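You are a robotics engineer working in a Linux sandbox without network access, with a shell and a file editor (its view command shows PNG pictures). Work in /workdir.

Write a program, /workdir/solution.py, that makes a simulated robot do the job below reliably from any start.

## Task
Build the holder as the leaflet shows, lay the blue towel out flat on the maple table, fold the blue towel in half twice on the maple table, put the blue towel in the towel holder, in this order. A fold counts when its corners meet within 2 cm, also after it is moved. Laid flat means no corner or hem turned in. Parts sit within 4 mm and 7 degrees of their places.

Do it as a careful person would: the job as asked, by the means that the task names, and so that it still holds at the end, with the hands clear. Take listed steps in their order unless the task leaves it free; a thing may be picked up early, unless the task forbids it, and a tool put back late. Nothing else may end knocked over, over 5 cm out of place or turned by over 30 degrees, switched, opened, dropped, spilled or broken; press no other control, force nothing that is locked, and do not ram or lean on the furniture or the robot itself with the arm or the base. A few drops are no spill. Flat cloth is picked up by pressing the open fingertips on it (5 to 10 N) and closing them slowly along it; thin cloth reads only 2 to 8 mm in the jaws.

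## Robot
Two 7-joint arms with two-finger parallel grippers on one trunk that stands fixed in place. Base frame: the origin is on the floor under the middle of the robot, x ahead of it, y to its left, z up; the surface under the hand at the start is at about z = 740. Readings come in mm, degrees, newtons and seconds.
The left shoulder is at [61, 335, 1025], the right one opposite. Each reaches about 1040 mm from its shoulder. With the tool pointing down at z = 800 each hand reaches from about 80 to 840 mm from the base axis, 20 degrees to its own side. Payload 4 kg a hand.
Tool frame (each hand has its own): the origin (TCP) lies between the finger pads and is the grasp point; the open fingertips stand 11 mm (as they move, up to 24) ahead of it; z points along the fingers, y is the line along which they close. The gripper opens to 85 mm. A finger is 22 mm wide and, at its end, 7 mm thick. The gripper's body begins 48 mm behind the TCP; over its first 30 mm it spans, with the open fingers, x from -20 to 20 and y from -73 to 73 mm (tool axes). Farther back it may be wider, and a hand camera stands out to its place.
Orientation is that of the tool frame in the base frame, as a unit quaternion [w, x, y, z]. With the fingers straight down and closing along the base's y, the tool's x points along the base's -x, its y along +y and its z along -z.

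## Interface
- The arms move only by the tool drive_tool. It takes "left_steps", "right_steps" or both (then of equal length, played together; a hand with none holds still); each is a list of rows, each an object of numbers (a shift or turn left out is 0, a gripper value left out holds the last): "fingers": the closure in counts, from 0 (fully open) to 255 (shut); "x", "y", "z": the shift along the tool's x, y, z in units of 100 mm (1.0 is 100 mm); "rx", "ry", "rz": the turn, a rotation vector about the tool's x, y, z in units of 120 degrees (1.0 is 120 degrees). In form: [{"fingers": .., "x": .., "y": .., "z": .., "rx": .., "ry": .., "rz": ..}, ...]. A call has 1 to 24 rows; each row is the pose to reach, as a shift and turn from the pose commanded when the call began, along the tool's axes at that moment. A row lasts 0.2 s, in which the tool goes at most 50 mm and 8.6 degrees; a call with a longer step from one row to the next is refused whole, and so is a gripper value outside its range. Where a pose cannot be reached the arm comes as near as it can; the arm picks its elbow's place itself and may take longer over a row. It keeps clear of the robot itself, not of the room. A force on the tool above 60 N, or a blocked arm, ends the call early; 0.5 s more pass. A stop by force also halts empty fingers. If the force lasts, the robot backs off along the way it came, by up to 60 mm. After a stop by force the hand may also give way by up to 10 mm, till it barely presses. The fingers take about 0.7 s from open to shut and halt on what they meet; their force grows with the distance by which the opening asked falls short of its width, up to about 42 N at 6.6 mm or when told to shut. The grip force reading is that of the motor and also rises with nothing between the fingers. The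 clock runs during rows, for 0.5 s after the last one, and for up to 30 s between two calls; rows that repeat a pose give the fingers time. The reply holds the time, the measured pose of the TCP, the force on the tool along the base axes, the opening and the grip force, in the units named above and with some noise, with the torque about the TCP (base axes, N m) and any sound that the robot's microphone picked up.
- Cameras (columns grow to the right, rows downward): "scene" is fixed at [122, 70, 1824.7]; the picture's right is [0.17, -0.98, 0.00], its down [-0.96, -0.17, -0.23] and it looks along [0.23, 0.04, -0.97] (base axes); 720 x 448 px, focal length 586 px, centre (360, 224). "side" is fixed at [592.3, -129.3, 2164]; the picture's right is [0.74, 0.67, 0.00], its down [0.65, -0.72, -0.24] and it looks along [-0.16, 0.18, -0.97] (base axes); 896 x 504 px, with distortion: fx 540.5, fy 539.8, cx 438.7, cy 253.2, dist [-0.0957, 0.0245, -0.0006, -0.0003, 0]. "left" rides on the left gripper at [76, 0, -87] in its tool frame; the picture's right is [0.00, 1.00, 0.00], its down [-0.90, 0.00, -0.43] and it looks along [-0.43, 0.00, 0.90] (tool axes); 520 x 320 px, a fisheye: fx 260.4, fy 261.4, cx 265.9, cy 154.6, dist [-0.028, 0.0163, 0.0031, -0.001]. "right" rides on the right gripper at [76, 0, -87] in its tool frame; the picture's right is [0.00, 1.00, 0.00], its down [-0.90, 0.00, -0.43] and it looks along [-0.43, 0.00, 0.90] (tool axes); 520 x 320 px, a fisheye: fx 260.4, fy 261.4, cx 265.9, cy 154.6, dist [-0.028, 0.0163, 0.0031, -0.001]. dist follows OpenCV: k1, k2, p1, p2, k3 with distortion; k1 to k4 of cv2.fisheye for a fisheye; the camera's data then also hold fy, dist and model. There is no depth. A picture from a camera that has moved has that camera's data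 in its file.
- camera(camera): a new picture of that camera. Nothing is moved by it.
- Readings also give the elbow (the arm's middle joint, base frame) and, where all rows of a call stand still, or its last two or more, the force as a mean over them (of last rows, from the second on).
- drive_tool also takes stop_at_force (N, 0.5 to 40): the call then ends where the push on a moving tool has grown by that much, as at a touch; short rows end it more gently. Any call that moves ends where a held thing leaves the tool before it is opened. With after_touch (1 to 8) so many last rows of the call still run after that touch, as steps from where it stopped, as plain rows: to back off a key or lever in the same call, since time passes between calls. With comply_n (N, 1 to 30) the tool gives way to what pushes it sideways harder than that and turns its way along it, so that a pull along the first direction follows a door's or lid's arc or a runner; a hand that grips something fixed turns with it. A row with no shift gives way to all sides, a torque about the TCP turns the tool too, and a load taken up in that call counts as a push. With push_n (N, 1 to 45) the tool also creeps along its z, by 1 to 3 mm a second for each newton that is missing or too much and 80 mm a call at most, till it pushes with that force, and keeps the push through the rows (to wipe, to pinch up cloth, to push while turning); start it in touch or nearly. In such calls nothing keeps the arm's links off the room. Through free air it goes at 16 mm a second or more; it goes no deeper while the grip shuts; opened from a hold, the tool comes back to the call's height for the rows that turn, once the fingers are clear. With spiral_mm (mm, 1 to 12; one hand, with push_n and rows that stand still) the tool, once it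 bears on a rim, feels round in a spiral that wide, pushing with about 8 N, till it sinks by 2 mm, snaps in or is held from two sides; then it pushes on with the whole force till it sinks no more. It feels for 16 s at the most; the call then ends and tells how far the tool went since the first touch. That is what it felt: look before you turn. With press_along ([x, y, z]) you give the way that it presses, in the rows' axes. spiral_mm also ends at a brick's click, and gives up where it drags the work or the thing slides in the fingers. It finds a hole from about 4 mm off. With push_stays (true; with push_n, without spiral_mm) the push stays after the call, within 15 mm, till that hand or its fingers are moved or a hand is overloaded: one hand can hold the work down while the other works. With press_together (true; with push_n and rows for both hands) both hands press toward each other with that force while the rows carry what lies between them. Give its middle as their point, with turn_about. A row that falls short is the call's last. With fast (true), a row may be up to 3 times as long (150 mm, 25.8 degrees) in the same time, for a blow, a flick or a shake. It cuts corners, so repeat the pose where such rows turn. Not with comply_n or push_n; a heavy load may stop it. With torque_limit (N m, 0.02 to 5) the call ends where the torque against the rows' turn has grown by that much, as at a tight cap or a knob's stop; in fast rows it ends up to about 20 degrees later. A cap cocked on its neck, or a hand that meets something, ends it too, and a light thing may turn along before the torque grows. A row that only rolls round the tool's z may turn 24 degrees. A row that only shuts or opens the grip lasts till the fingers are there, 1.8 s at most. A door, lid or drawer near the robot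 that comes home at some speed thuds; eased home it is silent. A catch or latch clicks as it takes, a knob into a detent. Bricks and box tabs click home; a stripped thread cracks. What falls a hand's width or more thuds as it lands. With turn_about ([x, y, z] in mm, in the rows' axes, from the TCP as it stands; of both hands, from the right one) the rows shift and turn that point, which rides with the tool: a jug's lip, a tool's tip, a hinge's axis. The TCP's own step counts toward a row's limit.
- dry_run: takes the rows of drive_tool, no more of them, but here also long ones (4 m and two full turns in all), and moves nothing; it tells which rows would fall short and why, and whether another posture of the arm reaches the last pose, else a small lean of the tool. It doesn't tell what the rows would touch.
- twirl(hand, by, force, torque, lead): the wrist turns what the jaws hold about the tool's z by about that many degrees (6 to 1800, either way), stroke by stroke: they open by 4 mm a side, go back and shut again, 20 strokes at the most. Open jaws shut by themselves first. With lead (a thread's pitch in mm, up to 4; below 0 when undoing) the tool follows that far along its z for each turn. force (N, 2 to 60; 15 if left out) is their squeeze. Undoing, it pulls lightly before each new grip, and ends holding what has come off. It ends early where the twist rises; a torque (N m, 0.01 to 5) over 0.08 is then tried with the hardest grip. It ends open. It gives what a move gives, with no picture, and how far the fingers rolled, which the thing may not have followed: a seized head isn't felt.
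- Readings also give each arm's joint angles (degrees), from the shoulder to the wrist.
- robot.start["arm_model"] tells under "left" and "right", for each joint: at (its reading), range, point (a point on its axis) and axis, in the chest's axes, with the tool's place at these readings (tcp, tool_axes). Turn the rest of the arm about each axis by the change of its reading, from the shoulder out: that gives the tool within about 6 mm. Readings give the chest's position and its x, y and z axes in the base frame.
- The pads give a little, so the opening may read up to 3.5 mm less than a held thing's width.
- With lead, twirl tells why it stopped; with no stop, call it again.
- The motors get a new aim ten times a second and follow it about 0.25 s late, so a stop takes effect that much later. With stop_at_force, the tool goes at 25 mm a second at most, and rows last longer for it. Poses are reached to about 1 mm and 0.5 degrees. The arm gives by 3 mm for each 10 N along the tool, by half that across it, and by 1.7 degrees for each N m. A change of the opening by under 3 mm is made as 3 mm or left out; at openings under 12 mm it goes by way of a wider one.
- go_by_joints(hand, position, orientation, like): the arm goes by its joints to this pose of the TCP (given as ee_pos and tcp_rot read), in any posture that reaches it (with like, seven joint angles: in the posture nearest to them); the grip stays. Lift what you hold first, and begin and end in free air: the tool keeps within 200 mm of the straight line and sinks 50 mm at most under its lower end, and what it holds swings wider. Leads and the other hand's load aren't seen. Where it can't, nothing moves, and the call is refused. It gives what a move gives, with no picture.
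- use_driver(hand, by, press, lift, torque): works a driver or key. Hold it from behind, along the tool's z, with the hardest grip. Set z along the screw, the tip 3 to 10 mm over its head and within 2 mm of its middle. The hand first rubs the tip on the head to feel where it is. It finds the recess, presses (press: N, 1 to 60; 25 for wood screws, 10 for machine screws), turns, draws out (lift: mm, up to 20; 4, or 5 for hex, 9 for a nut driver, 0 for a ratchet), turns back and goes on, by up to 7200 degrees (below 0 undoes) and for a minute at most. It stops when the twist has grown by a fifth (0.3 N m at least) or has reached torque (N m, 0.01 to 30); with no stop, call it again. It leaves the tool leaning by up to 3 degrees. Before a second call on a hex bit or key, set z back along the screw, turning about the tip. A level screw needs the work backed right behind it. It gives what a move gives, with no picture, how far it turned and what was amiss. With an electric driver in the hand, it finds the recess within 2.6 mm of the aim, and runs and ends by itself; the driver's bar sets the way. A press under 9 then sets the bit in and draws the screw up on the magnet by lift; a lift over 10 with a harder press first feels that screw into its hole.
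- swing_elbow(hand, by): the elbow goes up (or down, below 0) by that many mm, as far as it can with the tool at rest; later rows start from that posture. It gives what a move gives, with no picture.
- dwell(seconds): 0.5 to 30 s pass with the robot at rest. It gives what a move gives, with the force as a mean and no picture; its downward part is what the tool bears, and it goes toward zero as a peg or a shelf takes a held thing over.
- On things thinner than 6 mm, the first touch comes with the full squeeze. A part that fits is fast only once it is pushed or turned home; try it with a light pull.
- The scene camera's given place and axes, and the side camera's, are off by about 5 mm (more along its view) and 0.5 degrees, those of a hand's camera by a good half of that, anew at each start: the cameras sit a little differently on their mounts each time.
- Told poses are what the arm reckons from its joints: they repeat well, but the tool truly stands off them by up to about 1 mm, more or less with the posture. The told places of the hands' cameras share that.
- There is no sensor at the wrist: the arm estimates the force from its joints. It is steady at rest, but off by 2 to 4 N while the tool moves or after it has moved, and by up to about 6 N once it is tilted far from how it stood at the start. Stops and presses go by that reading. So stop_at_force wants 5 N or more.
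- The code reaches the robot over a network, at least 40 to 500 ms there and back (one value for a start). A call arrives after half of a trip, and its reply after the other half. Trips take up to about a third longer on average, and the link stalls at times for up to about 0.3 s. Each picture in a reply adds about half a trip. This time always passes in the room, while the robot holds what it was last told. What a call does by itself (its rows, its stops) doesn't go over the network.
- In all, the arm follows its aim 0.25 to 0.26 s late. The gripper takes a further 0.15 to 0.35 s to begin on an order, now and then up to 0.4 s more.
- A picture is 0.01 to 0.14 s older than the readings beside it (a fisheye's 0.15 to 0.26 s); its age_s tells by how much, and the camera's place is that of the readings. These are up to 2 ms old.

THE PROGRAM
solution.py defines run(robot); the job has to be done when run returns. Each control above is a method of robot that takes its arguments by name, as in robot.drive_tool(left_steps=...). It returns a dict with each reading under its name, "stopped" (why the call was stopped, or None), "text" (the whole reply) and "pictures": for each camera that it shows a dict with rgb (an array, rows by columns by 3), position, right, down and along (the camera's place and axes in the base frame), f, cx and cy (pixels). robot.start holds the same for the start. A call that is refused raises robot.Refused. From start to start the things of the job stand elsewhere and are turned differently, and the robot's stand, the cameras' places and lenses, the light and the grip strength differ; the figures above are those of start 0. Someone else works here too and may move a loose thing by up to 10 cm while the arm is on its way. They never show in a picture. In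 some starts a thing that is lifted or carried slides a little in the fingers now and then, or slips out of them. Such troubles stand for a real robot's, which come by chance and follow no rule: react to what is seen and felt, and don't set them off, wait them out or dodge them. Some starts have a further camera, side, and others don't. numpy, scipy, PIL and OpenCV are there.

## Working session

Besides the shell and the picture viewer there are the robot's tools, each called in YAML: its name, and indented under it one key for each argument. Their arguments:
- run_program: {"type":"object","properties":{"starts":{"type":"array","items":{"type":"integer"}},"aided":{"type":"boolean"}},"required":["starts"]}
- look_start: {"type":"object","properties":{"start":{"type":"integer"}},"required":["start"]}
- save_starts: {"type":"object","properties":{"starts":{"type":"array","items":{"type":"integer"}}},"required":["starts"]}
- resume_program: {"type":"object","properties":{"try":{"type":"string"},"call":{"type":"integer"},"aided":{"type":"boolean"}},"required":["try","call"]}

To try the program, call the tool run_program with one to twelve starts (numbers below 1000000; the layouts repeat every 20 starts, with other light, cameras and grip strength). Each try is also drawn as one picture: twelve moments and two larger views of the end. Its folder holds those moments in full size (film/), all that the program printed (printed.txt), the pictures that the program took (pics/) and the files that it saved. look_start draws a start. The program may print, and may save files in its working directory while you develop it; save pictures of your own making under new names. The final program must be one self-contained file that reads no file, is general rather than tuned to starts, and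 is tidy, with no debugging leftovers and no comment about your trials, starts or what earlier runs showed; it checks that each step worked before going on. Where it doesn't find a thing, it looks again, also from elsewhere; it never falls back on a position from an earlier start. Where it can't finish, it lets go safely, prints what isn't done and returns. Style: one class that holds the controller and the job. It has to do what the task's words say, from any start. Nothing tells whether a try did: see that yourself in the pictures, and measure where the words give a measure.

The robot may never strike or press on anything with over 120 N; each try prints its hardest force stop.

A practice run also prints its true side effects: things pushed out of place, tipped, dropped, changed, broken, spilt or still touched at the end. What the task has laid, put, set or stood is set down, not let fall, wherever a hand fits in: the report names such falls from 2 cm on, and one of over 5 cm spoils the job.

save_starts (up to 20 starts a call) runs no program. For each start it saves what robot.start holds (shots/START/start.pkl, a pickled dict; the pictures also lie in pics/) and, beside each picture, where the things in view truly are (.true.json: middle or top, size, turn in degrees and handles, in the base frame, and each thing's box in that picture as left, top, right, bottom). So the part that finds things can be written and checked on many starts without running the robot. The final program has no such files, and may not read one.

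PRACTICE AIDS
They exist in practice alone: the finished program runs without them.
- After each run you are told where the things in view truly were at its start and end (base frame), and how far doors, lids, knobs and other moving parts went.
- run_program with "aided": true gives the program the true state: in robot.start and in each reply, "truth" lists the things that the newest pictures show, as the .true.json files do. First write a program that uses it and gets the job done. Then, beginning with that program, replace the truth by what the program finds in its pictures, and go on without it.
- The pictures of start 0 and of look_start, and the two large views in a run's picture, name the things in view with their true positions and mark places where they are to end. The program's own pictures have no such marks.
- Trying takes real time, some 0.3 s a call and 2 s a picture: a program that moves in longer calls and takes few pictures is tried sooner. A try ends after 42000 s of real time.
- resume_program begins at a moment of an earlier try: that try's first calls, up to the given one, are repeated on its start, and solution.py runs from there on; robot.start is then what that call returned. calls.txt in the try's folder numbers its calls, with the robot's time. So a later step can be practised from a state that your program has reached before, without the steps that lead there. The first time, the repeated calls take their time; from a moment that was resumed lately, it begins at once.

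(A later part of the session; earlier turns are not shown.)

```bash
cd /workdir && cat src/c_see.py src/d_build.py
```

```text
    # ------------------------------------------------------------------ seeing

    def look(self, hand):
        return self.develop(hand, self.robot.camera(camera=hand)['pictures'][hand], self.width(hand))

    def develop(self, hand, picture, width=OPEN):
        """Turn a hand camera's picture into a view with maps of the materials in it."""
        rgb = picture['rgb'].astype(np.float32)
        view = SimpleNamespace(
            hand=hand, told=np.array(picture['position'], float),
            told_axes=np.array([picture['right'], picture['down'], picture['along']], float).T,
            focal=np.array([picture['f'], picture['fy']]), centre=np.array([picture['cx'], picture['cy']]),
            dist=np.array(picture['dist'], float), grey=cv2.GaussianBlur(rgb.mean(2), (0, 0), 0.7))
        self.aim(view)
        x, y = np.meshgrid(*((np.arange(n) - c) / f for n, c, f in zip(rgb.shape[1::-1], view.centre, view.focal)))
        angle = radius = np.hypot(x, y) + 1e-9
        for _ in range(3):
            angle = radius / np.polyval([*view.dist[::-1], 1], angle ** 2)
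        view.rays = np.dstack([x * np.sin(angle) / radius, y * np.sin(angle) / radius, np.cos(angle)])
        if width > OPEN - 5:
            fingers = (y > 0.56) | ((y > 0.12) & (abs(x) > 0.30) & (abs(x) < 0.28 + 1.7 * y))
        else:
            fingers = (abs(x) < 0.1) | ((y > 0.07) & (abs(x) < 0.23)) | (y > 0.27)
        view.free = (~fingers & (radius < 0.97)).astype(np.float32)
        view.free[[0, 1, -2, -1]] = 0
        red, green, blue = np.moveaxis(np.log(cv2.GaussianBlur(rgb, (0, 0), 0.8) + 4), -1, 0)
        warm, cool = red - green, blue - green
        table = (overhead(view, view.free, TABLE) > 0.99) & (abs(GRID[..., 0] - 390) < 170)
        light, peak, *tones = (overhead(view, image, TABLE)[table]
                               for image in (green, cv2.dilate(rgb.max(2), np.ones((3, 3))), warm, cool))
        maple = (light > np.percentile(light, 80) - 0.35) & (peak < 252) & (tones[1] < -0.15)
        if maple.sum() > self.tint[hand][0]:
            self.tint[hand] = maple.sum(), *(np.median(tone[maple]) for tone in tones)
        warm, cool = warm - self.tint[hand][1], cool - self.tint[hand][2]
        redness = warm + 0.45 * cool        # shadows leave this as it is
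        level = np.percentile(view.grey[view.free > 0], 75)
        lit = np.clip((view.grey / level - 0.12) / 0.15, 0, 1)
        view.walnut = np.clip((redness - 0.075) / 0.04, -1, 1) * lit * view.free
        slope = np.hypot(np.hypot(*np.gradient(np.log(view.grey + 0.1 * level))),
                         np.hypot(*np.gradient(np.clip(redness, -0.02, 0.17))) * 5 * lit)
        view.ridge = (slope / np.hypot(cv2.dilate(slope, np.ones((5, 5))), 0.05)) ** 2 * view.free
        view.blueness = cool - warm         # 0 on the table, 0.4 on white and over 1 on the towel's blue
        return view

    def aim(self, view):
        """Place the view's camera by what is known of its mount."""
        shift, turn = self.mount[view.hand][:3], self.mount[view.hand][3:]
        view.place = view.told + view.told_axes @ shift
        view.axes = view.told_axes @ Rotation.from_rotvec(turn, degrees=True).as_matrix()

    def edges(self, view, thing, others, span):
        """The part's visible outline points, their normals, and how many pixels off the edge is found."""
        points, normals = outline(thing, view.place)
        step = normals * np.linalg.norm(points - view.place, axis=1, keepdims=True) / view.focal[0]
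        offsets = np.arange(-span - 1, span + 1.1, 0.5)
        probes = points[:, None] + offsets[:, None] * step[:, None]
        keep = sample(view, view.free, probes).min(1) > 0.99
        for other in others:
            keep &= ~hits(other, view.place, points + 3 * step) & ~hits(other, view.place, points)
        profile = sample(view, view.grey, probes)
        rise = (profile[:, 2:] - profile[:, :-2]) / (profile.mean(1, keepdims=True) + 15)
        peak = np.argmax((rise * np.exp(-(offsets[1:-1] / span) ** 2 / 2))[:, 1:-1], 1) + 1
        before, top, after = (rise[np.arange(len(rise)), peak + k] for k in (-1, 0, 1))
        found = offsets[peak + 1] + 0.25 * np.clip((after - before) / np.maximum(2 * top - before - after, 1e-6), -2, 2)
        return points[keep], normals[keep], found[keep], np.clip(top[keep] / 0.12, 0, 1) ** 2

    def fit(self, thing, views, others=(), calibrate=False, spans=(9, 6, 4, 3, 2.5, 2.5)):
        """Move the part, and if asked the camera's mount, onto the edges seen. Gives the share that fits."""
        hand, share = views[0].hand, 0.0
        spread = np.array([30, 30, 10, 1, 3, 3, 3, 0.3, 0.3, 0.3])      # part, edge blur, camera shift and turn
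        spread[3:] *= 1 if calibrate else 1e-3
        for span in spans:
            rows, found, weights = [], [], []
            for view in views:
                points, normals, offsets, strength = self.edges(view, thing, others, span)
                rays = points - view.place
                gain = normals * view.focal[0] / np.linalg.norm(rays, axis=1, keepdims=True)
                rows.append(np.column_stack([
                    gain[:, :2], np.radians(np.cross(points - thing.middle, gain)[:, 2]), np.ones(len(gain)),
                    -gain @ view.axes, -np.radians(np.cross(rays, gain)) @ view.axes]))
                found.append(offsets)
                weights.append(strength)
            rows, found, weights = np.vstack(rows), np.concatenate(found), np.concatenate(weights)
            if len(found) < 20:
                return 0.0
            prior = np.concatenate([np.zeros(4), -self.mount[hand] * calibrate])
            error = found
            for width in (span, span / 2, span / 4, span / 4):
                weighted = rows.T * weights / (1 + (error / width) ** 2)
                change = np.linalg.solve(weighted @ rows + np.diag(spread ** -2.0),
                                         weighted @ found + prior * spread ** -2.0)
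                error = found - rows @ change
            vars(thing).update(vars(standing(BASE, thing.middle[:2] + change[:2], TABLE, thing.yaw + change[2])))
            if calibrate:
                self.mount[hand] = self.mount[hand] + change[4:]
                for view in views:
                    self.aim(view)
            share = float(np.mean((abs(error) < 1.2) & (weights > 0.1)))
        return share

    def see_slats(self, views):
        """The loose slats that show in the views."""
        grooves = [standing(GROOVE, local(self.base, 0, side * GROOVE_OFFSET), TABLE + BASE[2] - GROOVE[2], self.base.yaw)
                   for side in (-1, 1)]
        table = standing((600, 1110, 0), (420, self.base.middle[1] + 305), TABLE, 0)
        known = [self.slat_place(name) for name in self.seated]
        sizes, found = [SIDE, SIDE, CROSS][len(known):], []
        while sizes:
            for view in views:
                rays = view.rays @ view.axes.T
                ground = view.place[:2] + rays[..., :2] * (TABLE - view.place[2]) / np.minimum(rays[..., 2:], -0.01)
                on_base, *others = (hits(thing, view.place, view.place + rays)
                                    for thing in (self.base, *grooves, *known, *found))
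                new = view.free * inside(table, ground) * ~np.any(others, 0)
                plain = sum(cv2.erode(new * region, np.ones((5, 5))) for region in (on_base, ~on_base))
                maps = np.dstack([np.where(on_base, 0.5, view.walnut) * new, (view.ridge - 0.3) * plain])
                view.unexplained = cv2.GaussianBlur(maps.astype(np.float32), (0, 0), 0.6)
            score, slat = best_slat(sizes, views)
            self.say(slat and f'  see{len(views)} {score:.2f} {slat.size[0]} {slat.middle} {slat.yaw:.0f} up{slat.axes[:, 2] * 10}' or 'none', [])
            if score < 0.3:
                break
            slat.score = score
            found.append(slat)
            sizes.remove(slat.size)
        return found

    def towel_in(self, views, z=TABLE + 2):
        """The towel's outline and top views of what all views agree on at this height; None if it does not show."""
        tones = [np.where(overhead(view, view.free, z) > 0.99, overhead(view, view.blueness, z), np.nan) for view in views]
        low, high = (np.nan_to_num(extreme.reduce(tones)) for extreme in (np.fmin, np.fmax))
        pale = np.clip((low - 0.2) / 0.1, 0, 1)
        near = cv2.dilate((high > 0.8).astype(np.uint8), disc(23))
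        _, labels = cv2.connectedComponents(near * (pale > 0.5))
        areas = np.bincount(labels[high > 0.8], minlength=2)[1:]
        if areas.max() * CELL ** 2 < 5000:
            return None
        cloth = (labels == areas.argmax() + 1) & (low > 0.35 * cv2.dilate(low, disc(5)))
        cloth = cv2.morphologyEx(cloth.astype(np.uint8), cv2.MORPH_CLOSE, disc(9))
        shape = max(cv2.findContours(cloth, cv2.RETR_EXTERNAL, cv2.CHAIN_APPROX_NONE)[0], key=len)
        outline = GRID[shape[:, 0, 1], shape[:, 0, 0]]
        corners, stray = four_sides(outline)
        return SimpleNamespace(
            blue=np.clip((low - 0.55) / 0.3, 0, 1), white=pale * np.clip((1 - high) / 0.3, 0, 1), cloth=cloth,
            other=(pale > 0.5) & (near == 0), outline=outline, corners=corners, stray=stray, middle=GRID[cloth > 0].mean(0),
            sides=np.linalg.norm(corners - np.roll(corners, -1, 0), axis=1))

    # ------------------------------------------------------------------ building the holder

    def slat_place(self, name):
        """Where a slat belongs on the base as last seen."""
        base, top = self.base, TABLE + BASE[2]
        if name == 'cross':
            return standing(CROSS, local(base, NOTCH_OFFSET), top, base.yaw + 90)
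        return standing(SIDE, local(base, 0, GROOVE_OFFSET if name == 'left' else -GROOVE_OFFSET), top - GROOVE[2], base.yaw)

    def see_base(self, views):
        """Find the base in the views, and with it the mount of a camera not yet calibrated. True if it was found."""
        view = views[-1]
        guesses = [(self.base.middle[:2], self.base.yaw)] if self.base else []
        for xy, yaw in chain(guesses, oblongs(overhead(view, view.walnut, TABLE + BASE[2]), BASE, 20, 0.4)):
            known, mount = self.base, self.mount[view.hand]
            self.base = standing(BASE, xy, TABLE, yaw)
            slats = [self.slat_place(name) for name in self.seated]
            if self.fit(self.base, views, slats, view.hand not in self.calibrated, (9, 9, 9, 6, 6, 4, 3, 2.5, 2.5)) > 0.7:
                return True
            self.base, self.mount[view.hand] = known, mount
            for other in views:
                self.aim(other)
        return False

    def find_base(self, hand, yaw=None):
        """Look for the base where it was, then from higher up along the table."""
        places = [(np.array([380.0, y]), 1180) for y in (-200, -50, -350, 150)]
        self.use(hand)
        for xy, height in ([(self.base.middle[:2], 1060)] if self.base else []) + places:
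            for _ in range(2):
                self.travel({hand: self.vantage(hand, xy, height, yaw)}, hold=1)
                if not self.see_base([self.look(hand)]):
                    break
                if height < 1100 and np.linalg.norm(self.base.middle[:2] - xy) < 30:
                    return
                xy, height = self.base.middle[:2], 1060
        raise RuntimeError('the base of the holder was not found')

    def calibrate(self, hand):
        """Learn how the hand's camera sits from views of the base with the hand turned and shifted."""
        for _ in range(3):
            self.find_base(hand)
            views = []
            for yaw, across in ((-260, 0), (-180, 80), (-180, -80), (-100, 0)):
                aim = self.vantage(hand, local(self.base, 0, across), 1035, self.base.yaw + yaw)
                if self.reaches(hand, aim):
                    self.travel({hand: aim}, hold=1)
                    views.append(self.look(hand))
            if self.see_base(views):
                self.calibrated.add(hand)
                return
        raise RuntimeError('a camera could not be calibrated')

    def inspect(self, slat):
        """Three views across a slat, from the hand that is nearer to it."""
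        hand, xy = 'left' if slat.middle[1] > 0 else 'right', slat.middle[:2]
        self.use(hand)
        yaw = wrap(slat.yaw - 90, self.easy_yaw(hand, xy), 180)
        views = []
        for slant in (-21, 0, 21):
            self.travel({hand: self.vantage(hand, xy, 1030, yaw, slant, 14)}, widths={hand: OPEN}, hold=1)
            views.append(self.look(hand))
        return views

    def find_slat(self, size, near):
        """Look for a slat of this size near a place, then all along the table. Gives it and the others seen."""
        for spot in (near, *(np.array([380.0, y]) for y in (500, 300, 100, -100, -300))):
            hand = 'left' if spot[1] > 0 else 'right'
            self.use(hand)
            self.travel({hand: self.vantage(hand, spot, 1150, -180)}, widths={hand: OPEN}, hold=1)
            slats = self.see_slats([self.look(hand)]) or [standing(size, spot, TABLE, 0)]
            guess = min(slats, key=lambda slat: np.linalg.norm(slat.middle[:2] - spot))
            for _ in range(3):
                slats = self.see_slats(self.inspect(guess))
                slat = min((slat for slat in slats if slat.size == size), default=None,
                           key=lambda slat: np.linalg.norm(slat.middle[:2] - near) - 400 * slat.score)
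                if slat is None:
                    break
                if np.linalg.norm((slat.middle - guess.middle)[:2]) < 45 and abs(wrap(slat.yaw - guess.yaw, 0, 180)) < 20:
                    return slat, [other for other in slats if other is not slat]
                guess = slat
        raise RuntimeError('a slat was not found')

    def stand(self, size):
        """Where on the base the left hand leaves a slat for the right one."""
        return standing(size, local(self.base, 0, 50), TABLE + BASE[2], self.base.yaw)

    def plan(self, hand, slat, name, along=0.0):
        """The most upright grip on the slat's faces with which the hand brings it to its seat, else to the stand."""
        goals = [(name, False)] + [(name, True)] * (name == 'cross') if (hand, name) != ('left', 'right') else []
        for goals in (goals, [('stand', False)] * (hand == 'left')):
            for pitch, yaw, (goal, turned) in product(sorted(range(-36, 29, 2), key=abs), (-180, 0), goals):
                plan = SimpleNamespace(grip=pose([along, 0, slat.size[2] / 2 - BITE], yaw, pitch), size=slat.size,
                                       goal=goal, turned=turned)
                tilts = (-6, 6) if goal in HANDS else (0,)
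                aims = [self.holding(hand, thing, plan.grip) + pose([0, 0, up], 0, tilt)
                        for thing, some in ((slat, (0,)), (self.target(plan), tilts))
                        for up, tilt in product((-5, max(0, CARRY - foot(thing))), some)]
                if all(self.reaches(hand, aim, 5) and abs(self.posture(hand, aim)[0] - 180 - aim[3]) < 162 for aim in aims):
                    return plan
        return None

    def target(self, plan):
        seat = self.stand(plan.size) if plan.goal == 'stand' else self.slat_place(plan.goal)
        return standing(seat.size, seat.middle[:2], foot(seat), seat.yaw + 180 * plan.turned)

    def grasp(self, hand, thing, grip, width, depth):
        """Move in along the fingers and close on a slat that is this wide. True if the hand has it."""
        aim = self.holding(hand, thing, grip)
        back = pose(-frame(*aim[3:])[:, 2], 0)
        self.travel({hand: aim + (depth + 14) * back}, widths={hand: min(width + 14, OPEN)})
        if not self.go({hand: aim}, step=8, stop_at_force=10):
            self.go({hand: self.at[hand] + 3 * back})
        if np.linalg.norm(self.at[hand][:3] - aim[:3]) < 8:
            self.grip([hand], 0)
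            if abs(self.width(hand) - width) < 4.5:
                self.held[hand] = width - 6
                return True
        self.let_go(hand, width)
        return False

    def let_go(self, hand, width=SIDE[1]):
        self.grip([hand], min(width + 14, OPEN))
        self.shift([hand], -(BITE + 25) * self.axes(hand)[:, 2], step=25)

    def lift(self, hand, thing):
        """Raise a grasped slat to where it clears the others and the towel."""
        self.shift([hand], [0, 0, CARRY - foot(thing)], step=14, ease=True)

    def crowding(self, slat, others):
        """The direction in which a lying slat has to move for the fingers to fit beside it, if any."""
        across = heading(slat.yaw + 90)
        for side, other in product((1, -1), others):
            beside = slat.middle[:2] + side * np.outer(np.arange(0, slat.size[2] / 2 + 42, 4), across)
            if other.axes[2, 2] > 0.7 and inside(other, beside, 6).any():
                return -side * across
        return None

    def nudge(self, hand, slat, toward):
        """Press on the slat, on its upper edge if it stands steeply, and drag it."""
        steep = abs(slat.axes[2, 2]) > 0.6
        spot = slat.middle + slat.axes @ (np.sign(slat.axes[2]) * slat.size / 2 * [0, 1, steep])
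        aim = pose(spot + [*(4 * toward * steep), 0], wrap(slat.yaw, self.easy_yaw(hand, spot), 180))
        self.travel({hand: aim + pose([0, 0, 20], 0)}, widths={hand: 0})
        self.go({hand: aim - pose([0, 0, 10], 0)}, step=4, stop_at_force=6)
        self.shift([hand], [*(toward * (70 if steep else 45)), 0], step=3, push_n=8 if steep else 12)
        self.shift([hand], [0, 0, 40])

    def turn_upright(self, giver, taker, slat, name, end):
        """Pick a lying slat up by its edges and pass it to the other hand. Gives that hand's plan."""
        side, face = 1 if taker == 'left' else -1, np.sign(slat.axes[2, 1])
        meeting = standing(slat.size, (410, self.base.middle[1] + 215), CARRY,
                           20 * side + 90 * (1 + face * side), 0, 45 * face)
        depth = 4 + drawn_back(slat.size[2])
        for along, pitch, yaw in product((32 * end, -32 * end), sorted(range(-20, 21, 4), key=abs), (-180, 0)):
            edges = pose([along, -face * depth, 0], yaw, pitch, -90 * face * np.cos(np.radians(yaw)))
            plan = self.plan(taker, meeting, name, -along)
            if plan and all(self.reaches(giver, self.holding(giver, thing, edges), -35) for thing in (slat, meeting)):
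                break
        else:
            return None
        if not self.grasp(giver, slat, edges, slat.size[2], depth):
            return None
        self.lift(giver, slat)
        self.go({giver: self.holding(giver, meeting, edges)}, step=30, ease=True)
        taken = self.grasp(taker, meeting, plan.grip, SIDE[1], BITE + 25)
        if not taken:
            self.go({giver: self.holding(giver, standing(slat.size, meeting.middle[:2], TABLE - 2, meeting.yaw, 0, 90 * face), edges)},
                    step=8, stop_at_force=9)
        self.let_go(giver, slat.size[2])
        self.use(taker)
        return plan if taken else None

    def approach(self, hand, plan):
        """Carry the held slat to the base, and see where the base is now."""
        over = standing(plan.size, local(self.base, 45, 135), CARRY, self.target(plan).yaw)
        self.go({hand: self.holding(hand, over, plan.grip)}, step=35, ease=True, hold=1)
        if not self.see_base([self.look(hand)]):
            self.find_base(hand, self.at[hand][3])
        self.say(f'base {self.base.middle[:2]} {self.base.yaw:.2f}', [hand])

    def seat_slat(self, hand, plan):
        """Lower the held slat into its place by feel. True if it is there."""
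        seat = self.target(plan)
        depth = rim = {'cross': 48.0, 'stand': 0.0}.get(plan.goal, GROOVE[2])

        def aim(along, across, height, tilt=0.0):
            xy = local(seat, along + seat.size[2] / 2 * np.sin(np.radians(tilt)), across)
            return self.holding(hand, standing(seat.size, xy, foot(seat) + rim + height, seat.yaw, tilt), plan.grip)

        def lower(along, across=0.0, end=-depth - 3):
            """Come down at this offset till the slat bears, and tell how far under the rim that is."""
            self.go({hand: aim(along, across, end)}, step=4, stop_at_force=9)
            return aim(0, 0, 0)[2] - self.tip(hand)[2]

        def hop(sunk, along):
            self.play({hand: [self.at[hand] + pose([0, 0, 2], 0), aim(along, 0, 2 - sunk)]})
            return lower(along)

        if plan.goal == 'stand':
            self.go({hand: aim(0, 0, 30)}, step=30, ease=True)
            lower(0, 0, -12)
            return True
        aside = 17 * np.sign((self.base.middle - seat.middle)[:2] @ heading(seat.yaw + 90))
        self.go({hand: aim(7, aside, 30)}, step=30, ease=True)
        for lead, wide in ((1, 3.5), (-1, 5.0), (1, 7.0), (-1, 9.0)):
            # Setting the slat down beside its seat levels it in the fingers and gives the rim's height.
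            rim -= lower(7 * lead, aside, -14)
            self.say(f'rim {rim:.1f}', [hand])
            self.shift([hand], [0, 0, 4])
            sweep = np.interp(np.arange(15), [0, 7, 12, 14], [-wide, wide, -wide, 0])
            if plan.goal == 'cross':
                self.play({hand: [aim(7 * lead, -wide, 3), *(aim(7 * lead, across, -3.5) for across in sweep)]})
                sunk = lower(7 * lead)
                self.say(f'swept {sunk:.1f}', [hand])
                offsets = SEARCH if sunk > 16 else ()
            else:
                back, tilt = -lead * 3 * wide, lead * 6
                self.play({hand: [aim(back, -wide, 3, tilt), *(aim(back, across, -3.5, tilt) for across in sweep),
                                  aim(back, 0, -8, tilt), aim(back / 2, 0, -8, tilt), aim(0, 0, -8, tilt),
                                  aim(lead, 0, -8, tilt / 2)]})
                sunk = lower(lead)
                self.say(f'swept {sunk:.1f}', [hand])
                offsets = lead * np.arange(3.5, 14, 2.5) if sunk > 3 else ()
            for along in offsets:
                if sunk < depth - 2.5:
                    sunk = hop(sunk, along)
                    self.say(f'hop {along} {sunk:.1f}', [hand])
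            if sunk >= depth - 2.5:
                return True
            self.shift([hand], [0, 0, sunk + 12], step=10)
            self.go({hand: aim(-7 * lead, aside, 10)})
        lower(0, aside, -14)
        return False

    def pick_slat(self, name, slat, others, misses):
        """Take the slat as it stands or lies, or else move it to lie better. Gives the hand that has it and its plan."""
        hand, other = ('left', 'right') if slat.middle[1] > 120 else ('right', 'left')
        on_base = inside(self.base, slat.middle[:2])
        away = self.crowding(slat, others + [self.slat_place(seated) for seated in self.seated])
        self.use(hand)
        if slat.axes[2, 2] > 0.96 and misses % 3 < 2:
            plan = self.plan(hand, slat, name)
            if not plan or not self.grasp(hand, slat, plan.grip, SIDE[1], BITE):
                return hand, None
            if on_base and slat.size == SIDE:
                self.shift([hand], [0, 0, TABLE + BASE[2] + 30 - foot(slat)], step=14, ease=True)
            else:
                self.lift(hand, slat)
                self.approach(hand, plan)
            return hand, plan
        if abs(slat.axes[2, 2]) < 0.6 and away is None and misses % 3 < 2:
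            plan = self.turn_upright(hand, other, slat, name, (-1) ** misses)
            if plan:
                self.approach(other, plan)
            return other, plan
        rising = slat.axes[:2, 2] * np.sign(slat.axes[2, 2])
        if away is None and 0.1 < abs(slat.axes[2, 2]) < 0.98:
            away = -unit(rising)
        elif away is None:
            away = heading(wrap(slat.yaw, 0, 180) - 90 * np.sign(slat.middle[1] - self.base.middle[1] - 200))
        self.nudge(hand, slat, away)
        return hand, None

    def install(self, name):
        """Bring a slat to its seat, wherever it stands or has fallen."""
        size, near, misses, passed = self.slat_place(name).size, np.array([380.0, 540.0]), 0, False
        for _ in range(16):
            if passed or inside(self.base, near, 40):
                self.find_base('right')
            slat, others = (self.stand(size), []) if passed else self.find_slat(size, near)
            misses = misses + 1 if np.linalg.norm(slat.middle[:2] - near) < 6 and not passed else 0
            near, passed = slat.middle[:2], False
            try:
                hand, plan = self.pick_slat(name, slat, others, misses)
                if plan:
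                    there = self.seat_slat(hand, plan)
                    near, misses, passed = self.tip(hand)[:2], -1, plan.goal == 'stand'
                    self.let_go(hand)
                    if there and not passed:
                        return self.seated.append(name)
            except InterruptedError as slip:
                near, misses = slip.args[0], -1
                self.say('SLIPPED')
                self.set_down()
        raise RuntimeError('a slat did not go into its place')

    def build_holder(self):
        for hand in ('right', 'left'):
            self.calibrate(hand)
        for name in ('right', 'left', 'cross'):
            self.install(name)
```

```bash
cd /workdir && cat e59.py src/y_dev.py && cat t24.py
```

```text
def grips(towel, toward, shift, insets, pitches, twist=0, yaws=None):
    corners = np.roll(towel.corners, int(abs(unit(towel.corners[1] - towel.corners[0]) @ toward) < 0.7), 0)
    right, left = sorted(((corners[0] + corners[1]) / 2, (corners[2] + corners[3]) / 2), key=sum)
    length = (corners[1] - corners[0] + corners[2] - corners[3]) / 2
    line = unit(unit(left - right) + heading(wrap(bearing(length) + 90, bearing(left - right), 180)))
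    middle = (left + right) / 2 - shift * toward
    spans = (towel.outline - middle)[abs((towel.outline - middle) @ unit(length)) < 35] @ line
    aims, offs = {}, {}
    for (hand, side), inset, pitch, yaw in zip(HANDS.items(), insets, pitches, yaws):
        offs[hand] = np.mean(spans[side * spans > 0]) - side * inset
        aims[hand] = pose([*(middle + offs[hand] * line), TABLE + 11 * abs(np.sin(np.radians(pitch)))], wrap(bearing(line), yaw, 180) + twist, pitch)
    return aims, offs, np.linalg.norm(length)
def ends_at(xy, line, offs, yaws, pitches):
    return {h: pose([*(xy + offs[h] * np.array(line)), TABLE + 11 * abs(np.sin(np.radians(p)))], y, p) for h, y, p in zip(HANDS, yaws, pitches)}
def lay2(J, ends, toward, drop, brush, low, roll, tag, stops=(0,)):
    toward = np.array(toward)
    def curve(high, above=0):
        back = drop * high + brush * (0.2 * high + 0.8 * high ** 3)
        return {h: e + pose([*(-back * toward), drop * high + low * (1 - high) + above], 0, 0, -roll * toward @ heading(e[3] + 90)) for h, e in ends.items()}
    if max(J.at[h][2] for h in HANDS) < TABLE + 60:
        J.go({h: pose(J.at[h][:3] + [*(-0.8 * drop * J.last), drop + 20], *J.at[h][3:]) for h in HANDS}, step=22, ease=True)
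    J.last = toward
    ok = J.carry(curve(1, 25), step=22, ease=True, hold=3); J.note(J.stage + tag + 'top', ok)
    J.go(curve(1), step=16)
    a = 1
    for b in stops:
        ok = J.trace(lambda u: curve(a + u * (b - a)), step=20 if len(stops) == 1 else 14, ease=True); a = b
        J.note(f'{J.stage}{tag}{b}', ok)
def release(J, toward, sweep, roll):
    J.grip(HANDS, 24)
    if roll: J.go({h: J.at[h] + pose(-45 * J.axes(h)[:, 2], 0) for h in HANDS}, step=12)
    elif sweep:
        J.shift(HANDS, [0, 0, 10], step=10); J.shift(HANDS, [*(sweep * np.array(toward)), 10], step=10)
    J.shift(HANDS, [0, 0, 70], step=20); J.cn('free')
def regrip(J, t, toward, D, W=48):
    toward = np.array(toward); turn = wrap(bearing(toward) - 180)
    line0 = heading(turn + 90)
    C = sorted(t.corners, key=lambda c: c @ toward)
    far, near = (sorted(p, key=lambda c: c @ line0) for p in (C[:2], C[2:]))
    line = unit(unit(near[1] - near[0]) + unit(far[1] - far[0])); out = heading(bearing(line) + 90)
    middle = (near[0] + near[1]) / 2; middle = middle + out * (((far[0] + far[1]) / 2 - middle) @ out + D + W / 2)
    half = np.linalg.norm(near[1] - near[0]) / 2
    offs = {'left': half - 20, 'right': -half + 18}; P = (-6, 6)
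    aims = {h: pose([*(middle + offs[h] * line), TABLE + 1], wrap(bearing(line), turn - 270), p, -2) for h, p in zip(HANDS, P)}
    J.GAP = 0
    J.pinch(aims, dict.fromkeys(HANDS, out), W)
    J.shift(HANDS, [0, 0, D + 10], step=20); J.cn('hung')
    return offs
def run(robot):
    J = Batch(Spy(robot)); k = J.layout() % 12; J.snaps = {'2': ('tent', 'closed', 'free'), '3': ('touch', 'closed', 'hung'), '4': ('closed',)}
    V = dict(twist=(0, 5, 10)[k % 3], W=(56, 50)[k // 3 % 2], turned=k // 6, D=(104, 112)[k % 2], roll1=(0, 30)[k % 4 // 2])
    open('V.txt', 'w').write(repr(V))
    try:
        t = J.seen('flat', J.flatten())
        J.stage = '1'; toward = np.array([0, -1])
        Y = (-180, -360) if 0 else (wrap(180, J.easy_yaw('left', t.middle + [120, 0])), wrap(0, J.easy_yaw('right', t.middle - [120, 0])))
        aims, offs, L = grips(t, toward, 1, (13.5, 13.5), (0, 0), V['twist'], Y)
        drop = (L - PINCH) / 2
        J.pinch(aims, dict.fromkeys(aims, (0, 0)), PINCH)
        J.go({h: J.at[h] + pose([0, 0, drop], -V['twist']) for h in HANDS}, step=20); J.cn('hung')
        lay2(J, ends_at(np.array([400, J.lane[0] + 95]), [1, 0], offs, Y, (0, 0)), toward, drop + 15, 55, 10 if V['roll1'] else 8, V['roll1'], 'lay')
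        release(J, toward, 0, V['roll1'])
        t = J.seen('half', J.see_towel())
        J.stage = '2'; J.GAP = 14; P = (-6, 6)
        aims, offs, L = grips(t, np.array([-1, 0]), 0, (16, 15), P, 0, (-270, -270))
        drop = (L - V['W']) / 2
        J.pinch(aims, dict.fromkeys(aims, (0, 0)), V['W'])
        J.shift(HANDS, [0, 0, drop], step=20); J.cn('hung')
        if max(map(J.width, HANDS)) > 9 or min(map(J.width, HANDS)) < 3.1: print('BAD', [J.width(h) for h in HANDS])
        y = t.middle[1]
        def straight(offs, x=365): return ends_at(np.array([x, y]), [0, 1], offs, (-270, -270), P)
        def turned(offs): return ends_at(np.array([385, J.lane[0] + 120]), [-1, 0], offs, (-180, -180), P)
        A = lambda: lay2(J, straight(offs), [-1, 0], drop + 15, 55, 8, 0, 'A', (0.7, 0.45, 0.25, 0.12, 0))
        B = lambda: lay2(J, straight(offs, 390), [-1, 0], drop + 15, 35, 8, 20, 'B')
        C = lambda: lay2(J, turned(offs), [0, -1], drop + 15, 55, 14, 45, 'C')
        for f in (A, B, C) if V['turned'] else (C, B, A): f()
        toward = [0, -1] if V['turned'] else [-1, 0]
        release(J, toward, 0, 45 * V['turned'])
        t = J.seen('packet', J.see_towel())
        for J.stage, D in (('3', V['D']), ('4', 216 - V['D'])):
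            if t.stray > 25: break
            offs = regrip(J, t, toward, D)
            lay2(J, straight(offs), [-1, 0], D + 20, 45, 8, 0, 'A')
            toward = [-1, 0]
            release(J, toward, 30, 0)
            t = J.seen('again', J.see_towel())
    except (RuntimeError, InterruptedError, robot.Refused) as e: print('FAILED', repr(e))
    finally:
        if J.ims: J.sheet(8)
    if k == 0: raise SystemError


import pickle, time, sys
np.set_printoptions(precision=1, suppress=True, linewidth=200)
class Spy:
    def __init__(s, robot):
        s.r = robot; s.Refused = robot.Refused; s.start = robot.start; s.n = 0; s.calls = 0; s.truth = robot.start.get('truth'); s.T = time.time(); s.last = None
        if 'left_ee_pos' not in s.start or 'chest position' not in s.start: s.start = s.dwell(seconds=0.5)
    def camera(s, camera):
        r = s.r.camera(camera=camera); s.n += 1; s.calls += 1; c = dict(r['pictures'][camera])
        if 'truth' in r: c['truth'] = s.truth = r['truth']
        c['reading'] = s.last and {k: v for k, v in s.last.items() if k not in ('pictures', 'text', 'arm_model', 'truth')}
        pickle.dump(c, open(f'p{s.n:03d}_{camera}_{sys._getframe(2).f_code.co_name.replace("_", "")}.pkl', 'wb')); return r
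    def __getattr__(s, name):
        def f(**k):
            r = getattr(s.r, name)(**k); s.calls += 1
            if 'left_ee_pos' in r: s.last = r
            with open('log.txt', 'a') as o: o.write(f"#{s.calls} {sys._getframe(1).f_code.co_name} { {a: b for a, b in k.items() if 'steps' not in a} } {r['text']}\n")
            return r
        return f
class Dev(TowelJob):
    def say(s, tag, hs=HANDS):
        r = s.reading
        with open('say.txt', 'a') as o: print(tag, f"#{s.robot.calls} t{r['clock']:.0f}({time.time()-s.robot.T:.0f})", (r['stopped'] or '')[:7], *[f"{h[0]}: {s.tip(h)} F{r[h+'_contact_force']} w{r[h+'_grip_width']}" for h in hs], file=o)
    inject = 0; rng = None
    def play(s, paths, widths=None, **k):
        h = next(iter(paths))
        if s.inject and h in s.held and s.held[h] > 2 and not k and not widths and len(paths[h]) > 4:
            s.rng = s.rng or np.random.default_rng(int(s.robot.start['left_ee_pos'][0] * 1000 + s.robot.start['pictures']['left']['f'] * 100))
            if s.rng.random() < 0.3:
                s.inject -= 1; i = int(s.rng.integers(2, len(paths[h]))); w = s.held.pop(h) + 6
                TowelJob.play(s, {h: paths[h][:i + 1]}, {h: [0] * (i - 1) + [w + 12] * 2}); s.say('INJECT', [h]); s.held = {}
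                raise InterruptedError(s.tip(h)[:2])
        return TowelJob.play(s, paths, widths, **k)
    def true(s, name, cam=None):
        if cam: s.robot.camera(cam)
        return [t for t in s.robot.truth if t['name'] == name]
    def layout(s):
        B = s.true('slat board')[0]['centre']
        L = [(360,461),(397,461),(392,469),(395,462),(367,467),(367,461),(390,461),(380,465),(380,415),(371,460),(369,470),(405,469),(380,468),(364,569),(359,466),(409,411),(384,466),(372,567),(396,462),(385,520)]
        return int(np.argmin(np.linalg.norm(np.array(L) - B[:2], axis=1)))
    def towel_in(s, views, *a):
        t = TowelJob.towel_in(s, views, *a); T = s.true('blue towel') if s.robot.truth else []
        m = f'SEE p{s.robot.n} ' + (f'stray {t.stray:.0f} sides {t.sides.round()} mid {t.middle.round()}' if t else 'none')
        if T:
            C = np.array(T[0]['own_corners']); d = lambda i, j: round(float(np.linalg.norm(C[i] - C[j])))
            m += f" | open {T[0]['lies_open']} top {T[0]['top_z']:.0f} L {d(0,3)} {d(1,2)} S {d(0,1)} {d(2,3)} D {d(0,2)} {d(1,3)} {(C - [0,0,740]).astype(int).tolist()}".replace(', ', ',')
        s.say(m, []); return t
    def cn(s, tag='', cam='scene'):
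        r = s.robot.r.camera(camera=cam); T = [t for t in r['truth'] if t['name'] == 'blue towel']
        if not T: s.say(tag + ' unseen', []); return None
        C = np.array(T[0]['own_corners']); d = lambda i, j: round(float(np.linalg.norm(C[i] - C[j])))
        s.say(f"{tag} open {T[0]['lies_open']} top {T[0]['top_z']:.0f} L {d(0,3)} {d(1,2)} S {d(0,1)} {d(2,3)} D {d(0,2)} {d(1,3)} {(C - [0,0,740]).astype(int).tolist()}".replace(', ', ','), []); return C
    def load(s, mounts):
        s.mount = {h: np.array(m) for h, m in mounts.items()}; s.calibrated = set(HANDS); s.robot.truth = s.robot.r.camera(camera='scene')['truth']
        B = [t for t in s.true('towel holder') if 'centre' in t][0]; s.base = standing(BASE, B['centre'][:2], TABLE, B['yaw'] + 90)
from off import *
import sys
from multiprocessing import Pool
def stripe(t,xy,across):
    o=S.GRID-xy; s=o@across; near=(t.cloth>0)&(abs(o@[-across[1],across[0]])<35)&(abs(s)<2.5*S.STRIPES)
    w=t.white[near]-t.white[near].mean()
    return np.angle(w@np.exp(2j*np.pi*s[near]/S.STRIPES))*S.STRIPES/2/np.pi
def one(d):
    out=''
    try:
      for t,C,V in sights(d):
        if t is None or C is None: continue
        if S.measures(t,S.TOWEL,11):
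            c=sorted(t.corners,key=lambda c:c[1]); L=sorted(c[2:],key=lambda c:c[0]); a=S.unit(L[1]-L[0]); m=(L[0]+L[1])/2
            out+=f" flat: stripe {stripe(t,m-[0,25],a):.1f} truth {((C[2]+C[3])[:2]/2-m)@a:.1f} |"
        elif S.measures(t,(275,196),17) and np.linalg.norm(C[0]-C[1])>250:
            c=sorted(t.corners,key=lambda c:c[1]); L=sorted(c[2:],key=lambda c:c[0]); R=sorted(c[:2],key=lambda c:c[0]); a=S.unit(L[1]-L[0]); m=(L[0]+L[1])/2
            so=stripe(t,m-[0,20],a); to=((C[2]+C[3])[:2]/2-m)@a; ti=((C[0]+C[1])[:2]/2-m)@a
            out+=f" half: stripe {so:.1f} outer {to:.1f} inner {ti:.1f} stripe-outer {so-to:.1f}  right stripe {stripe(t,(R[0]+R[1])/2+[0,25],a):.1f}"
    except FileNotFoundError: pass
    return d[5:]+out
with Pool(12) as p: print('\n'.join(p.map(one,sorted(glob.glob('runs/07[367]_start*')))))
```

```bash
cd /workdir && sed -n 95,209p lab.py; cat nc.py
```

```text
    J.go({hand: pose([*(crease - 35 * u), TABLE + 0.8 * r], goal[3])}, step=14); show('over', J.C())
    J.go({hand: lead + pose([*(-back * u), flap + 4], 0)}, step=10); show('above', J.C()); J.snap(hand, 'above', BOX)
    J.held = {}
    J.go({hand: goal + pose([0, 0, 3], 0)}, step=5, turn=4); show('down', J.C()); J.snap(hand, 'down', BOX)
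    J.stroke({hand: -u}, 0, W, push); show('opened', J.C()); J.snap(hand, 'opened', BOX)
    J.shift([hand], [0, 0, 70], step=20); show('folded', J.C()); J.snap(hand, 'folded', BOX)
def scoop(J, t, W=50, roll=48, pin=100):
    crease = max((t.corners + np.roll(t.corners, -1, 0)) / 2, key=lambda m: m[1]); u = unit(crease - t.middle); yaw = bearing(u) - 270
    a, n = scoop_pose(crease + 12 * u, u, yaw, roll, W)
    J.travel({'left': a + pose([0, 0, 30], 0)}, widths={'left': W}); J.go({'left': a - pose([0, 0, 4], 0)}, step=5, stop_at_force=6); J.shift(['left'], [0, 0, 1.5]); print('down', J.at['left'] - a); J.snap('left', 'down', BOX)
    J.touch({'right': J.footing('right', crease - pin * u, -90, 25)}, 0); J.press(['right'], 5, push_stays=True); show('pinned', J.C())
    for i in range(3):
        J.shift(['left'], [*(-13 * u), 0], step=4); J.snap('left', f'in {13 * i}', BOX)
    ws = (40, 30, 20, 10, 0, 0, 0)
    J.play({'left': [J.at['left'] + pose(n * (W - w) / 2 * 0.8, 0) for w in ws]}, {'left': ws}); J.snap('left', f'shut {J.width("left")}', BOX); show('shut', J.C())
    J.shift(['right'], [0, 0, 60]); J.use('left')
    up = J.at['left'] + pose([0, -40, 200], 0); up[5] = 0
    J.go({'left': up}, step=15); J.snap('left', f'hung {J.width("left")}', BOX); show('hung', J.C())
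    end = pose([470, 250, TABLE], -270); J.lay({'left': end}, np.array([1., 0]), 175, 25, low=8); show('low', J.C()); J.snap('left', 'low', BOX)
    J.grip(['left'], 30); J.shift(['left'], [0, 0, 10], step=10); J.shift(['left'], [30, 0, 10], step=10); J.shift(['left'], [0, 0, 70], step=20); show('end', J.C()); J.snap('left', 'end', BOX)
def lshut(J, hand, n, a, b, rows=4):
    ws = np.interp(np.arange(1, rows + 4), [0, rows], [a, b]); z = J.axes(hand)[:, 2]
    J.play({hand: [J.at[hand] + pose(n * (a - w) / 2 + z * (drawn_back(w) - drawn_back(a)), 0) for w in ws]}, {hand: ws})
def facefold(J, d=50, W=70, shut=36, bite=28, roll=43, gap=30, reopen=60, lean=40, out=40):
    a = J.C(); m, u, v = axes_of(a); u *= np.sign(u[1]); v = np.array([u[1], -u[0]]); order = np.argsort(a[:, 1]); R, L = order[:2], order[2:]
    edge = a[L, :2].mean(0) + 65 * v
    B, n = scoop_pose(edge + 12 * u, u, bearing(u) - 270, roll, gap); A = J.footing('right', edge - d * u, bearing(v) - 90, lean); print('A', A, 'B', B)
    J.travel({'left': B + pose([0, 0, 40], 0)}, widths={'left': gap}); J.go({'left': B - pose([0, 0, 4], 0)}, step=5, stop_at_force=6); J.shift(['left'], [0, 0, 1.5]); print('down', J.at['left'] - B)
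    J.touch({'right': A}, W); dn = dict(press_along=(J.axes('right').T @ [0, 0, -1]).tolist())
    J.press(['right'], 7, **dn); J.snap('left', 'pressed', BOX)
    def slide(a, b, push):
        ws = np.interp(np.arange(1, 9), [0, 5], [a, b])
        J.play({'right': [J.at['right'] + pose((drawn_back(w) - drawn_back(a)) * J.axes('right')[:, 2], 0) for w in ws]}, {'right': ws}, push_n=push, **dn)
    slide(W, shut, 7); print('arch', moved(a, J.C()), J.tip('right') - A[:3]); J.snap('left', 'arch', BOX)
    J.shift(['left'], [*(-(12 + bite) * u), 0], step=5); print('in', moved(a, J.C()), J.reading['stopped']); J.snap('left', 'in', BOX)
    if reopen: slide(shut, reopen, 5); print('reopened', moved(a, J.C())); J.snap('left', 'reopened', BOX)
    lshut(J, 'left', n, gap, 0); print('shut', J.width('left'), moved(a, J.C())); J.snap('left', 'shut', BOX)
    J.go({'right': J.at['right'] + pose([0, -40, 50], 0)}); J.use('left')
    up = J.at['left'] + pose([0, 10, 170], 0); up[5] = 0
    J.go({'left': up}, step=15); J.shift(['left'], [0, 30, 0], step=12); c = J.C(); show('lifted', c); J.snap('left', 'lifted', BOX)
    far = c[R, :2].mean(0); u = unit(J.at['left'][:2] - far - [65, 0]); v = np.array([u[1], -u[0]]); far = far + 65 * v
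    crease, r = far + 195 * u, 195 - bite - 12; start = J.at['left'].copy(); yaw = bearing(u) - 270; sg = np.sign(B[5])
    def curve(s):
        ang = np.radians(80 + 100 * s)
        return {'left': pose([*(crease + (r + 12 * s ** 3) * np.cos(ang) * u), TABLE + 12 + (r - 12) * np.sin(ang)], yaw, 0, -sg * out * s)}
    J.go(curve(0), step=15); J.trace(lambda s: curve(0.7 * s), step=15); show('over', J.C()); J.snap('left', 'over', BOX)
    J.trace(lambda s: curve(0.7 + 0.3 * s), step=10); show('low', J.C()); J.snap('left', 'low', BOX)
    axes = J.axes('left'); n = axes[:, 1] * -np.sign(axes[2, 1]); lshut(J, 'left', n, 0, 20); show('opened', J.C()); J.snap('left', 'opened', BOX)
    J.shift(['left'], [*(-(bite + 12) * u), 0], step=6); show('out', J.C()); J.snap('left', 'out', BOX)
    J.shift(['left'], [0, 0, 60], step=20); show('folded', J.C()); J.snap('left', 'folded', BOX)
def pull(J, by):
    a = J.C(); y = a[:, 1].min()
    J.touch({'right': J.footing('right', [a[0, 0] + 105, y + 60], -90, 0)}, 0); J.press(['right'], 6); J.shift(['right'], [0, by, 0], step=8, push_n=6); J.shift(['right'], [0, 0, 60]); print('pulled', moved(a, J.C()))
def endfold(J, d=44, outside=6, tilt=2, out=30, inset=62, push=7, low=10, extra=0):
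    hand = 'left'; J.use(hand); a = J.C(); m, u, v = axes_of(a); u *= np.sign(u[1]); v = np.array([u[1], -u[0]]); order = np.argsort(a[:, 1]); R, L = order[:2], order[2:]
    edge = a[L, :2].mean(0) + inset * v; W = d + outside; yaw = bearing(u) - 270
    aim = pose([*(edge + (outside - W / 2) * u), TABLE], yaw, 0, tilt)
    J.touch({hand: aim}, W); J.press([hand], push); J.snap(hand, 'touch', BOX)
    J.stroke({hand: u}, W, 0, push); print('shut', J.width(hand), moved(a, J.C()), J.tip(hand) - [*edge, TABLE]); J.snap(hand, 'shut', BOX)
    J.shift([hand], [0, 0, 4], hold=2); J.shift([hand], [*(-8 * u), 36], step=10); print('up', J.width(hand), moved(a, J.C())); J.snap(hand, 'up', BOX)
    far = a[R, :2].mean(0) + inset * v; half = np.linalg.norm(edge - far) / 2; crease, r = far + half * u, half - d
    def curve(s):
        ang = np.radians(20 + 160 * s)
        return {hand: pose([*(crease + (r + extra * s) * np.cos(ang) * u), TABLE + low + 0.75 * (r - low) * np.sin(ang)], yaw, 0, -out * s ** 2)}
    J.go(curve(0), step=15); J.trace(lambda s: curve(0.5 * s), step=18); show('top', J.C()); J.snap(hand, 'top', BOX)
    J.trace(lambda s: curve(0.5 + 0.5 * s), step=12); show('low', J.C()); J.snap(hand, 'low', BOX)
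    axes = J.axes(hand); n = axes[:, 1] * -np.sign(axes[2, 1]); lshut(J, hand, n, 0, 60); show('opened', J.C()); J.snap(hand, 'opened', BOX)
    J.shift([hand], [*(-(d + 10) * u), 25], step=8); show('out', J.C()); J.snap(hand, 'out', BOX)
    J.shift([hand], [0, 0, 60], step=20); show('folded', J.C()); J.snap(hand, 'folded', BOX)
def rel(J, tag):
    """corners in the packet's own frame: along (toward the crease), across"""
    T = [t for t in J.robot.r.camera(camera='scene')['truth'] if t['name'] == 'blue towel'][0]; c = np.array(T['own_corners']); m = np.array(T['centre'])[:2]
    u = heading(bearing(m - c[:, :2].mean(0)) - 34.7); v = np.array([u[1], -u[0]]); d = c[:, :2] - c[:, :2].mean(0)
    print(f"{tag:8s} along {np.round(d @ u).astype(int).tolist()} across {np.round(d @ v).astype(int).tolist()} z {(c[:, 2] - 740).astype(int).tolist()} M{max(np.linalg.norm(a-b) for a in c for b in c):.0f} top {T['top_z'] - 740:.0f}".replace(', ', ' ')); return c
def rehang(J, t, W=50, roll=48, pin=100, bite=27, keep=0.8, shake=0, side=0):
    crease = max((t.corners + np.roll(t.corners, -1, 0)) / 2, key=lambda m: m[1]); u = unit(crease - t.middle); yaw = bearing(u) - 270; crease = crease + side * np.array([u[1], -u[0]])
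    a, n = scoop_pose(crease + 12 * u, u, yaw, roll, W)
    J.travel({'left': a + pose([0, 0, 30], 0)}, widths={'left': W}); J.go({'left': a - pose([0, 0, 4], 0)}, step=5, stop_at_force=6); J.shift(['left'], [0, 0, 1.5])
    J.touch({'right': J.footing('right', crease - pin * u, -90, 25)}, 0); J.press(['right'], 5, push_stays=True)
    J.shift(['left'], [*(-(12 + bite) * u), 0], step=4); J.snap('left', 'in', BOX)
    ws = np.r_[np.linspace(W, 0, 6)[1:], 0, 0]
    J.play({'left': [J.at['left'] + pose(n * (W - w) / 2 * keep, 0) for w in ws]}, {'left': ws}); J.snap('left', f'shut {J.width("left")}', BOX); rel(J, 'shut')
    J.shift(['right'], [0, 0, 60]); J.use('left')
    up = pose([410, J.lane[0] + 150, TABLE + 215], -180)
    J.go({'left': J.at['left'] + pose([0, -20, 60], 0)}, step=15); J.go({'left': up}, step=18); show('hung', J.C())
    if shake:
        J.play({'left': [up + pose([shake * np.sin(i * np.pi / 2) * (1 - i / 16), 0, 15 * (-1) ** i * (i < 14)], 0) for i in range(1, 17)] + [up] * 6}); show('shaken', J.C())
    J.lay({'left': pose([410, J.lane[0] + 290, TABLE], -180)}, np.array([0, 1.]), 190, 40, low=10); J.snap('left', 'low', BOX)
    J.grip(['left'], 30); J.shift(['left'], [0, 0, 10], step=10); J.shift(['left'], [0, 30, 10], step=10); J.shift(['left'], [0, 0, 70], step=20); rel(J, 'end'); J.snap('left', 'end', BOX)
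class Batch(Lab):
    def note(s, tag, extra=''):
        T = [t for t in s.robot.r.camera(camera='scene')['truth'] if t['name'] == 'blue towel']
        with open('note.txt', 'a') as o: print(repr((tag, s.robot.calls, T[0]['own_corners'] if T else None, [s.width(h) for h in HANDS], T[0]['top_z'] if T else 0, extra)), file=o)
    stage = ''
    def cn(s, tag):
        if s.stage: s.note(s.stage + tag)
        if s.stage in s.snaps and tag in s.snaps[s.stage]: [s.snap(h, f'  {s.stage}{tag} {s.width(h)}', (130, 390, 100, 290)) for h in HANDS]
    snaps = {}; assemble = False
    def install(s, name):
        Lab.install(s, name)
    def find_slat(s, *a):
        if s.robot.calls > 230: raise RuntimeError('slow assembly')
        return Lab.find_slat(s, *a)
    def flatten(s):
        if s.assemble: s.build_holder(); s.say('BUILT', [])
        else: [s.calibrate(hand) for hand in ('right', 'left')]
        open('mount.txt', 'w').write(repr({h: m.tolist() for h, m in s.mount.items()}))
        for attempt in range(5):
            t = s.see_towel()
            if measures(t, TOWEL, 11): return t
            try: s.open_out(t, attempt)
            except InterruptedError: s.set_down()
        raise RuntimeError('not flat')
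    def seen(s, tag, t):
        s.note(tag, (round(t.stray), t.sides.round().tolist())); return t
import sys,glob,numpy as np
run=int(sys.argv[1]); tags=sys.argv[2:]
for d in sorted(glob.glob(f'runs/{run:03d}_start*')):
    try: N=[eval(l) for l in open(d+'/note.txt')]
    except FileNotFoundError: print(d[-3:],'no notes'); continue
    print(d[-3:],open(d+'/V.txt').read().replace("'",'').replace(' ',''))
    for tag,calls,c,w,top,ex in N:
        if c is None or (tags and tag not in tags): continue
        c=np.array(c); M=max(np.linalg.norm(a-b) for a in c for b in c); f=lambda v:','.join(str(int(round(x))) for x in v)
        ex='' if ex is True else ex if not isinstance(ex,tuple) else f'{ex[0]}|{f(ex[1])}'
        if tag=='flat': print(f' {tag} D{np.linalg.norm(c[0]-c[2])-np.linalg.norm(c[1]-c[3]):.0f}',ex)
        elif tag[0]=='1' or tag in('half','2tent','2closed'): print(f' {tag} 30:{f(c[3]-c[0])} 21:{f(c[2]-c[1])} w{w[0]}/{w[1]}',ex)
        else:
            d0=c-c[0]
            print(f' {tag} c0:{f(c[0]-[0,0,740])} c3:{f(d0[3])} c2:{f(d0[2])} c1:{f(d0[1])} M{M:.0f} w{w[0]:.0f}/{w[1]:.0f} t{top-740:.0f}',ex)
```

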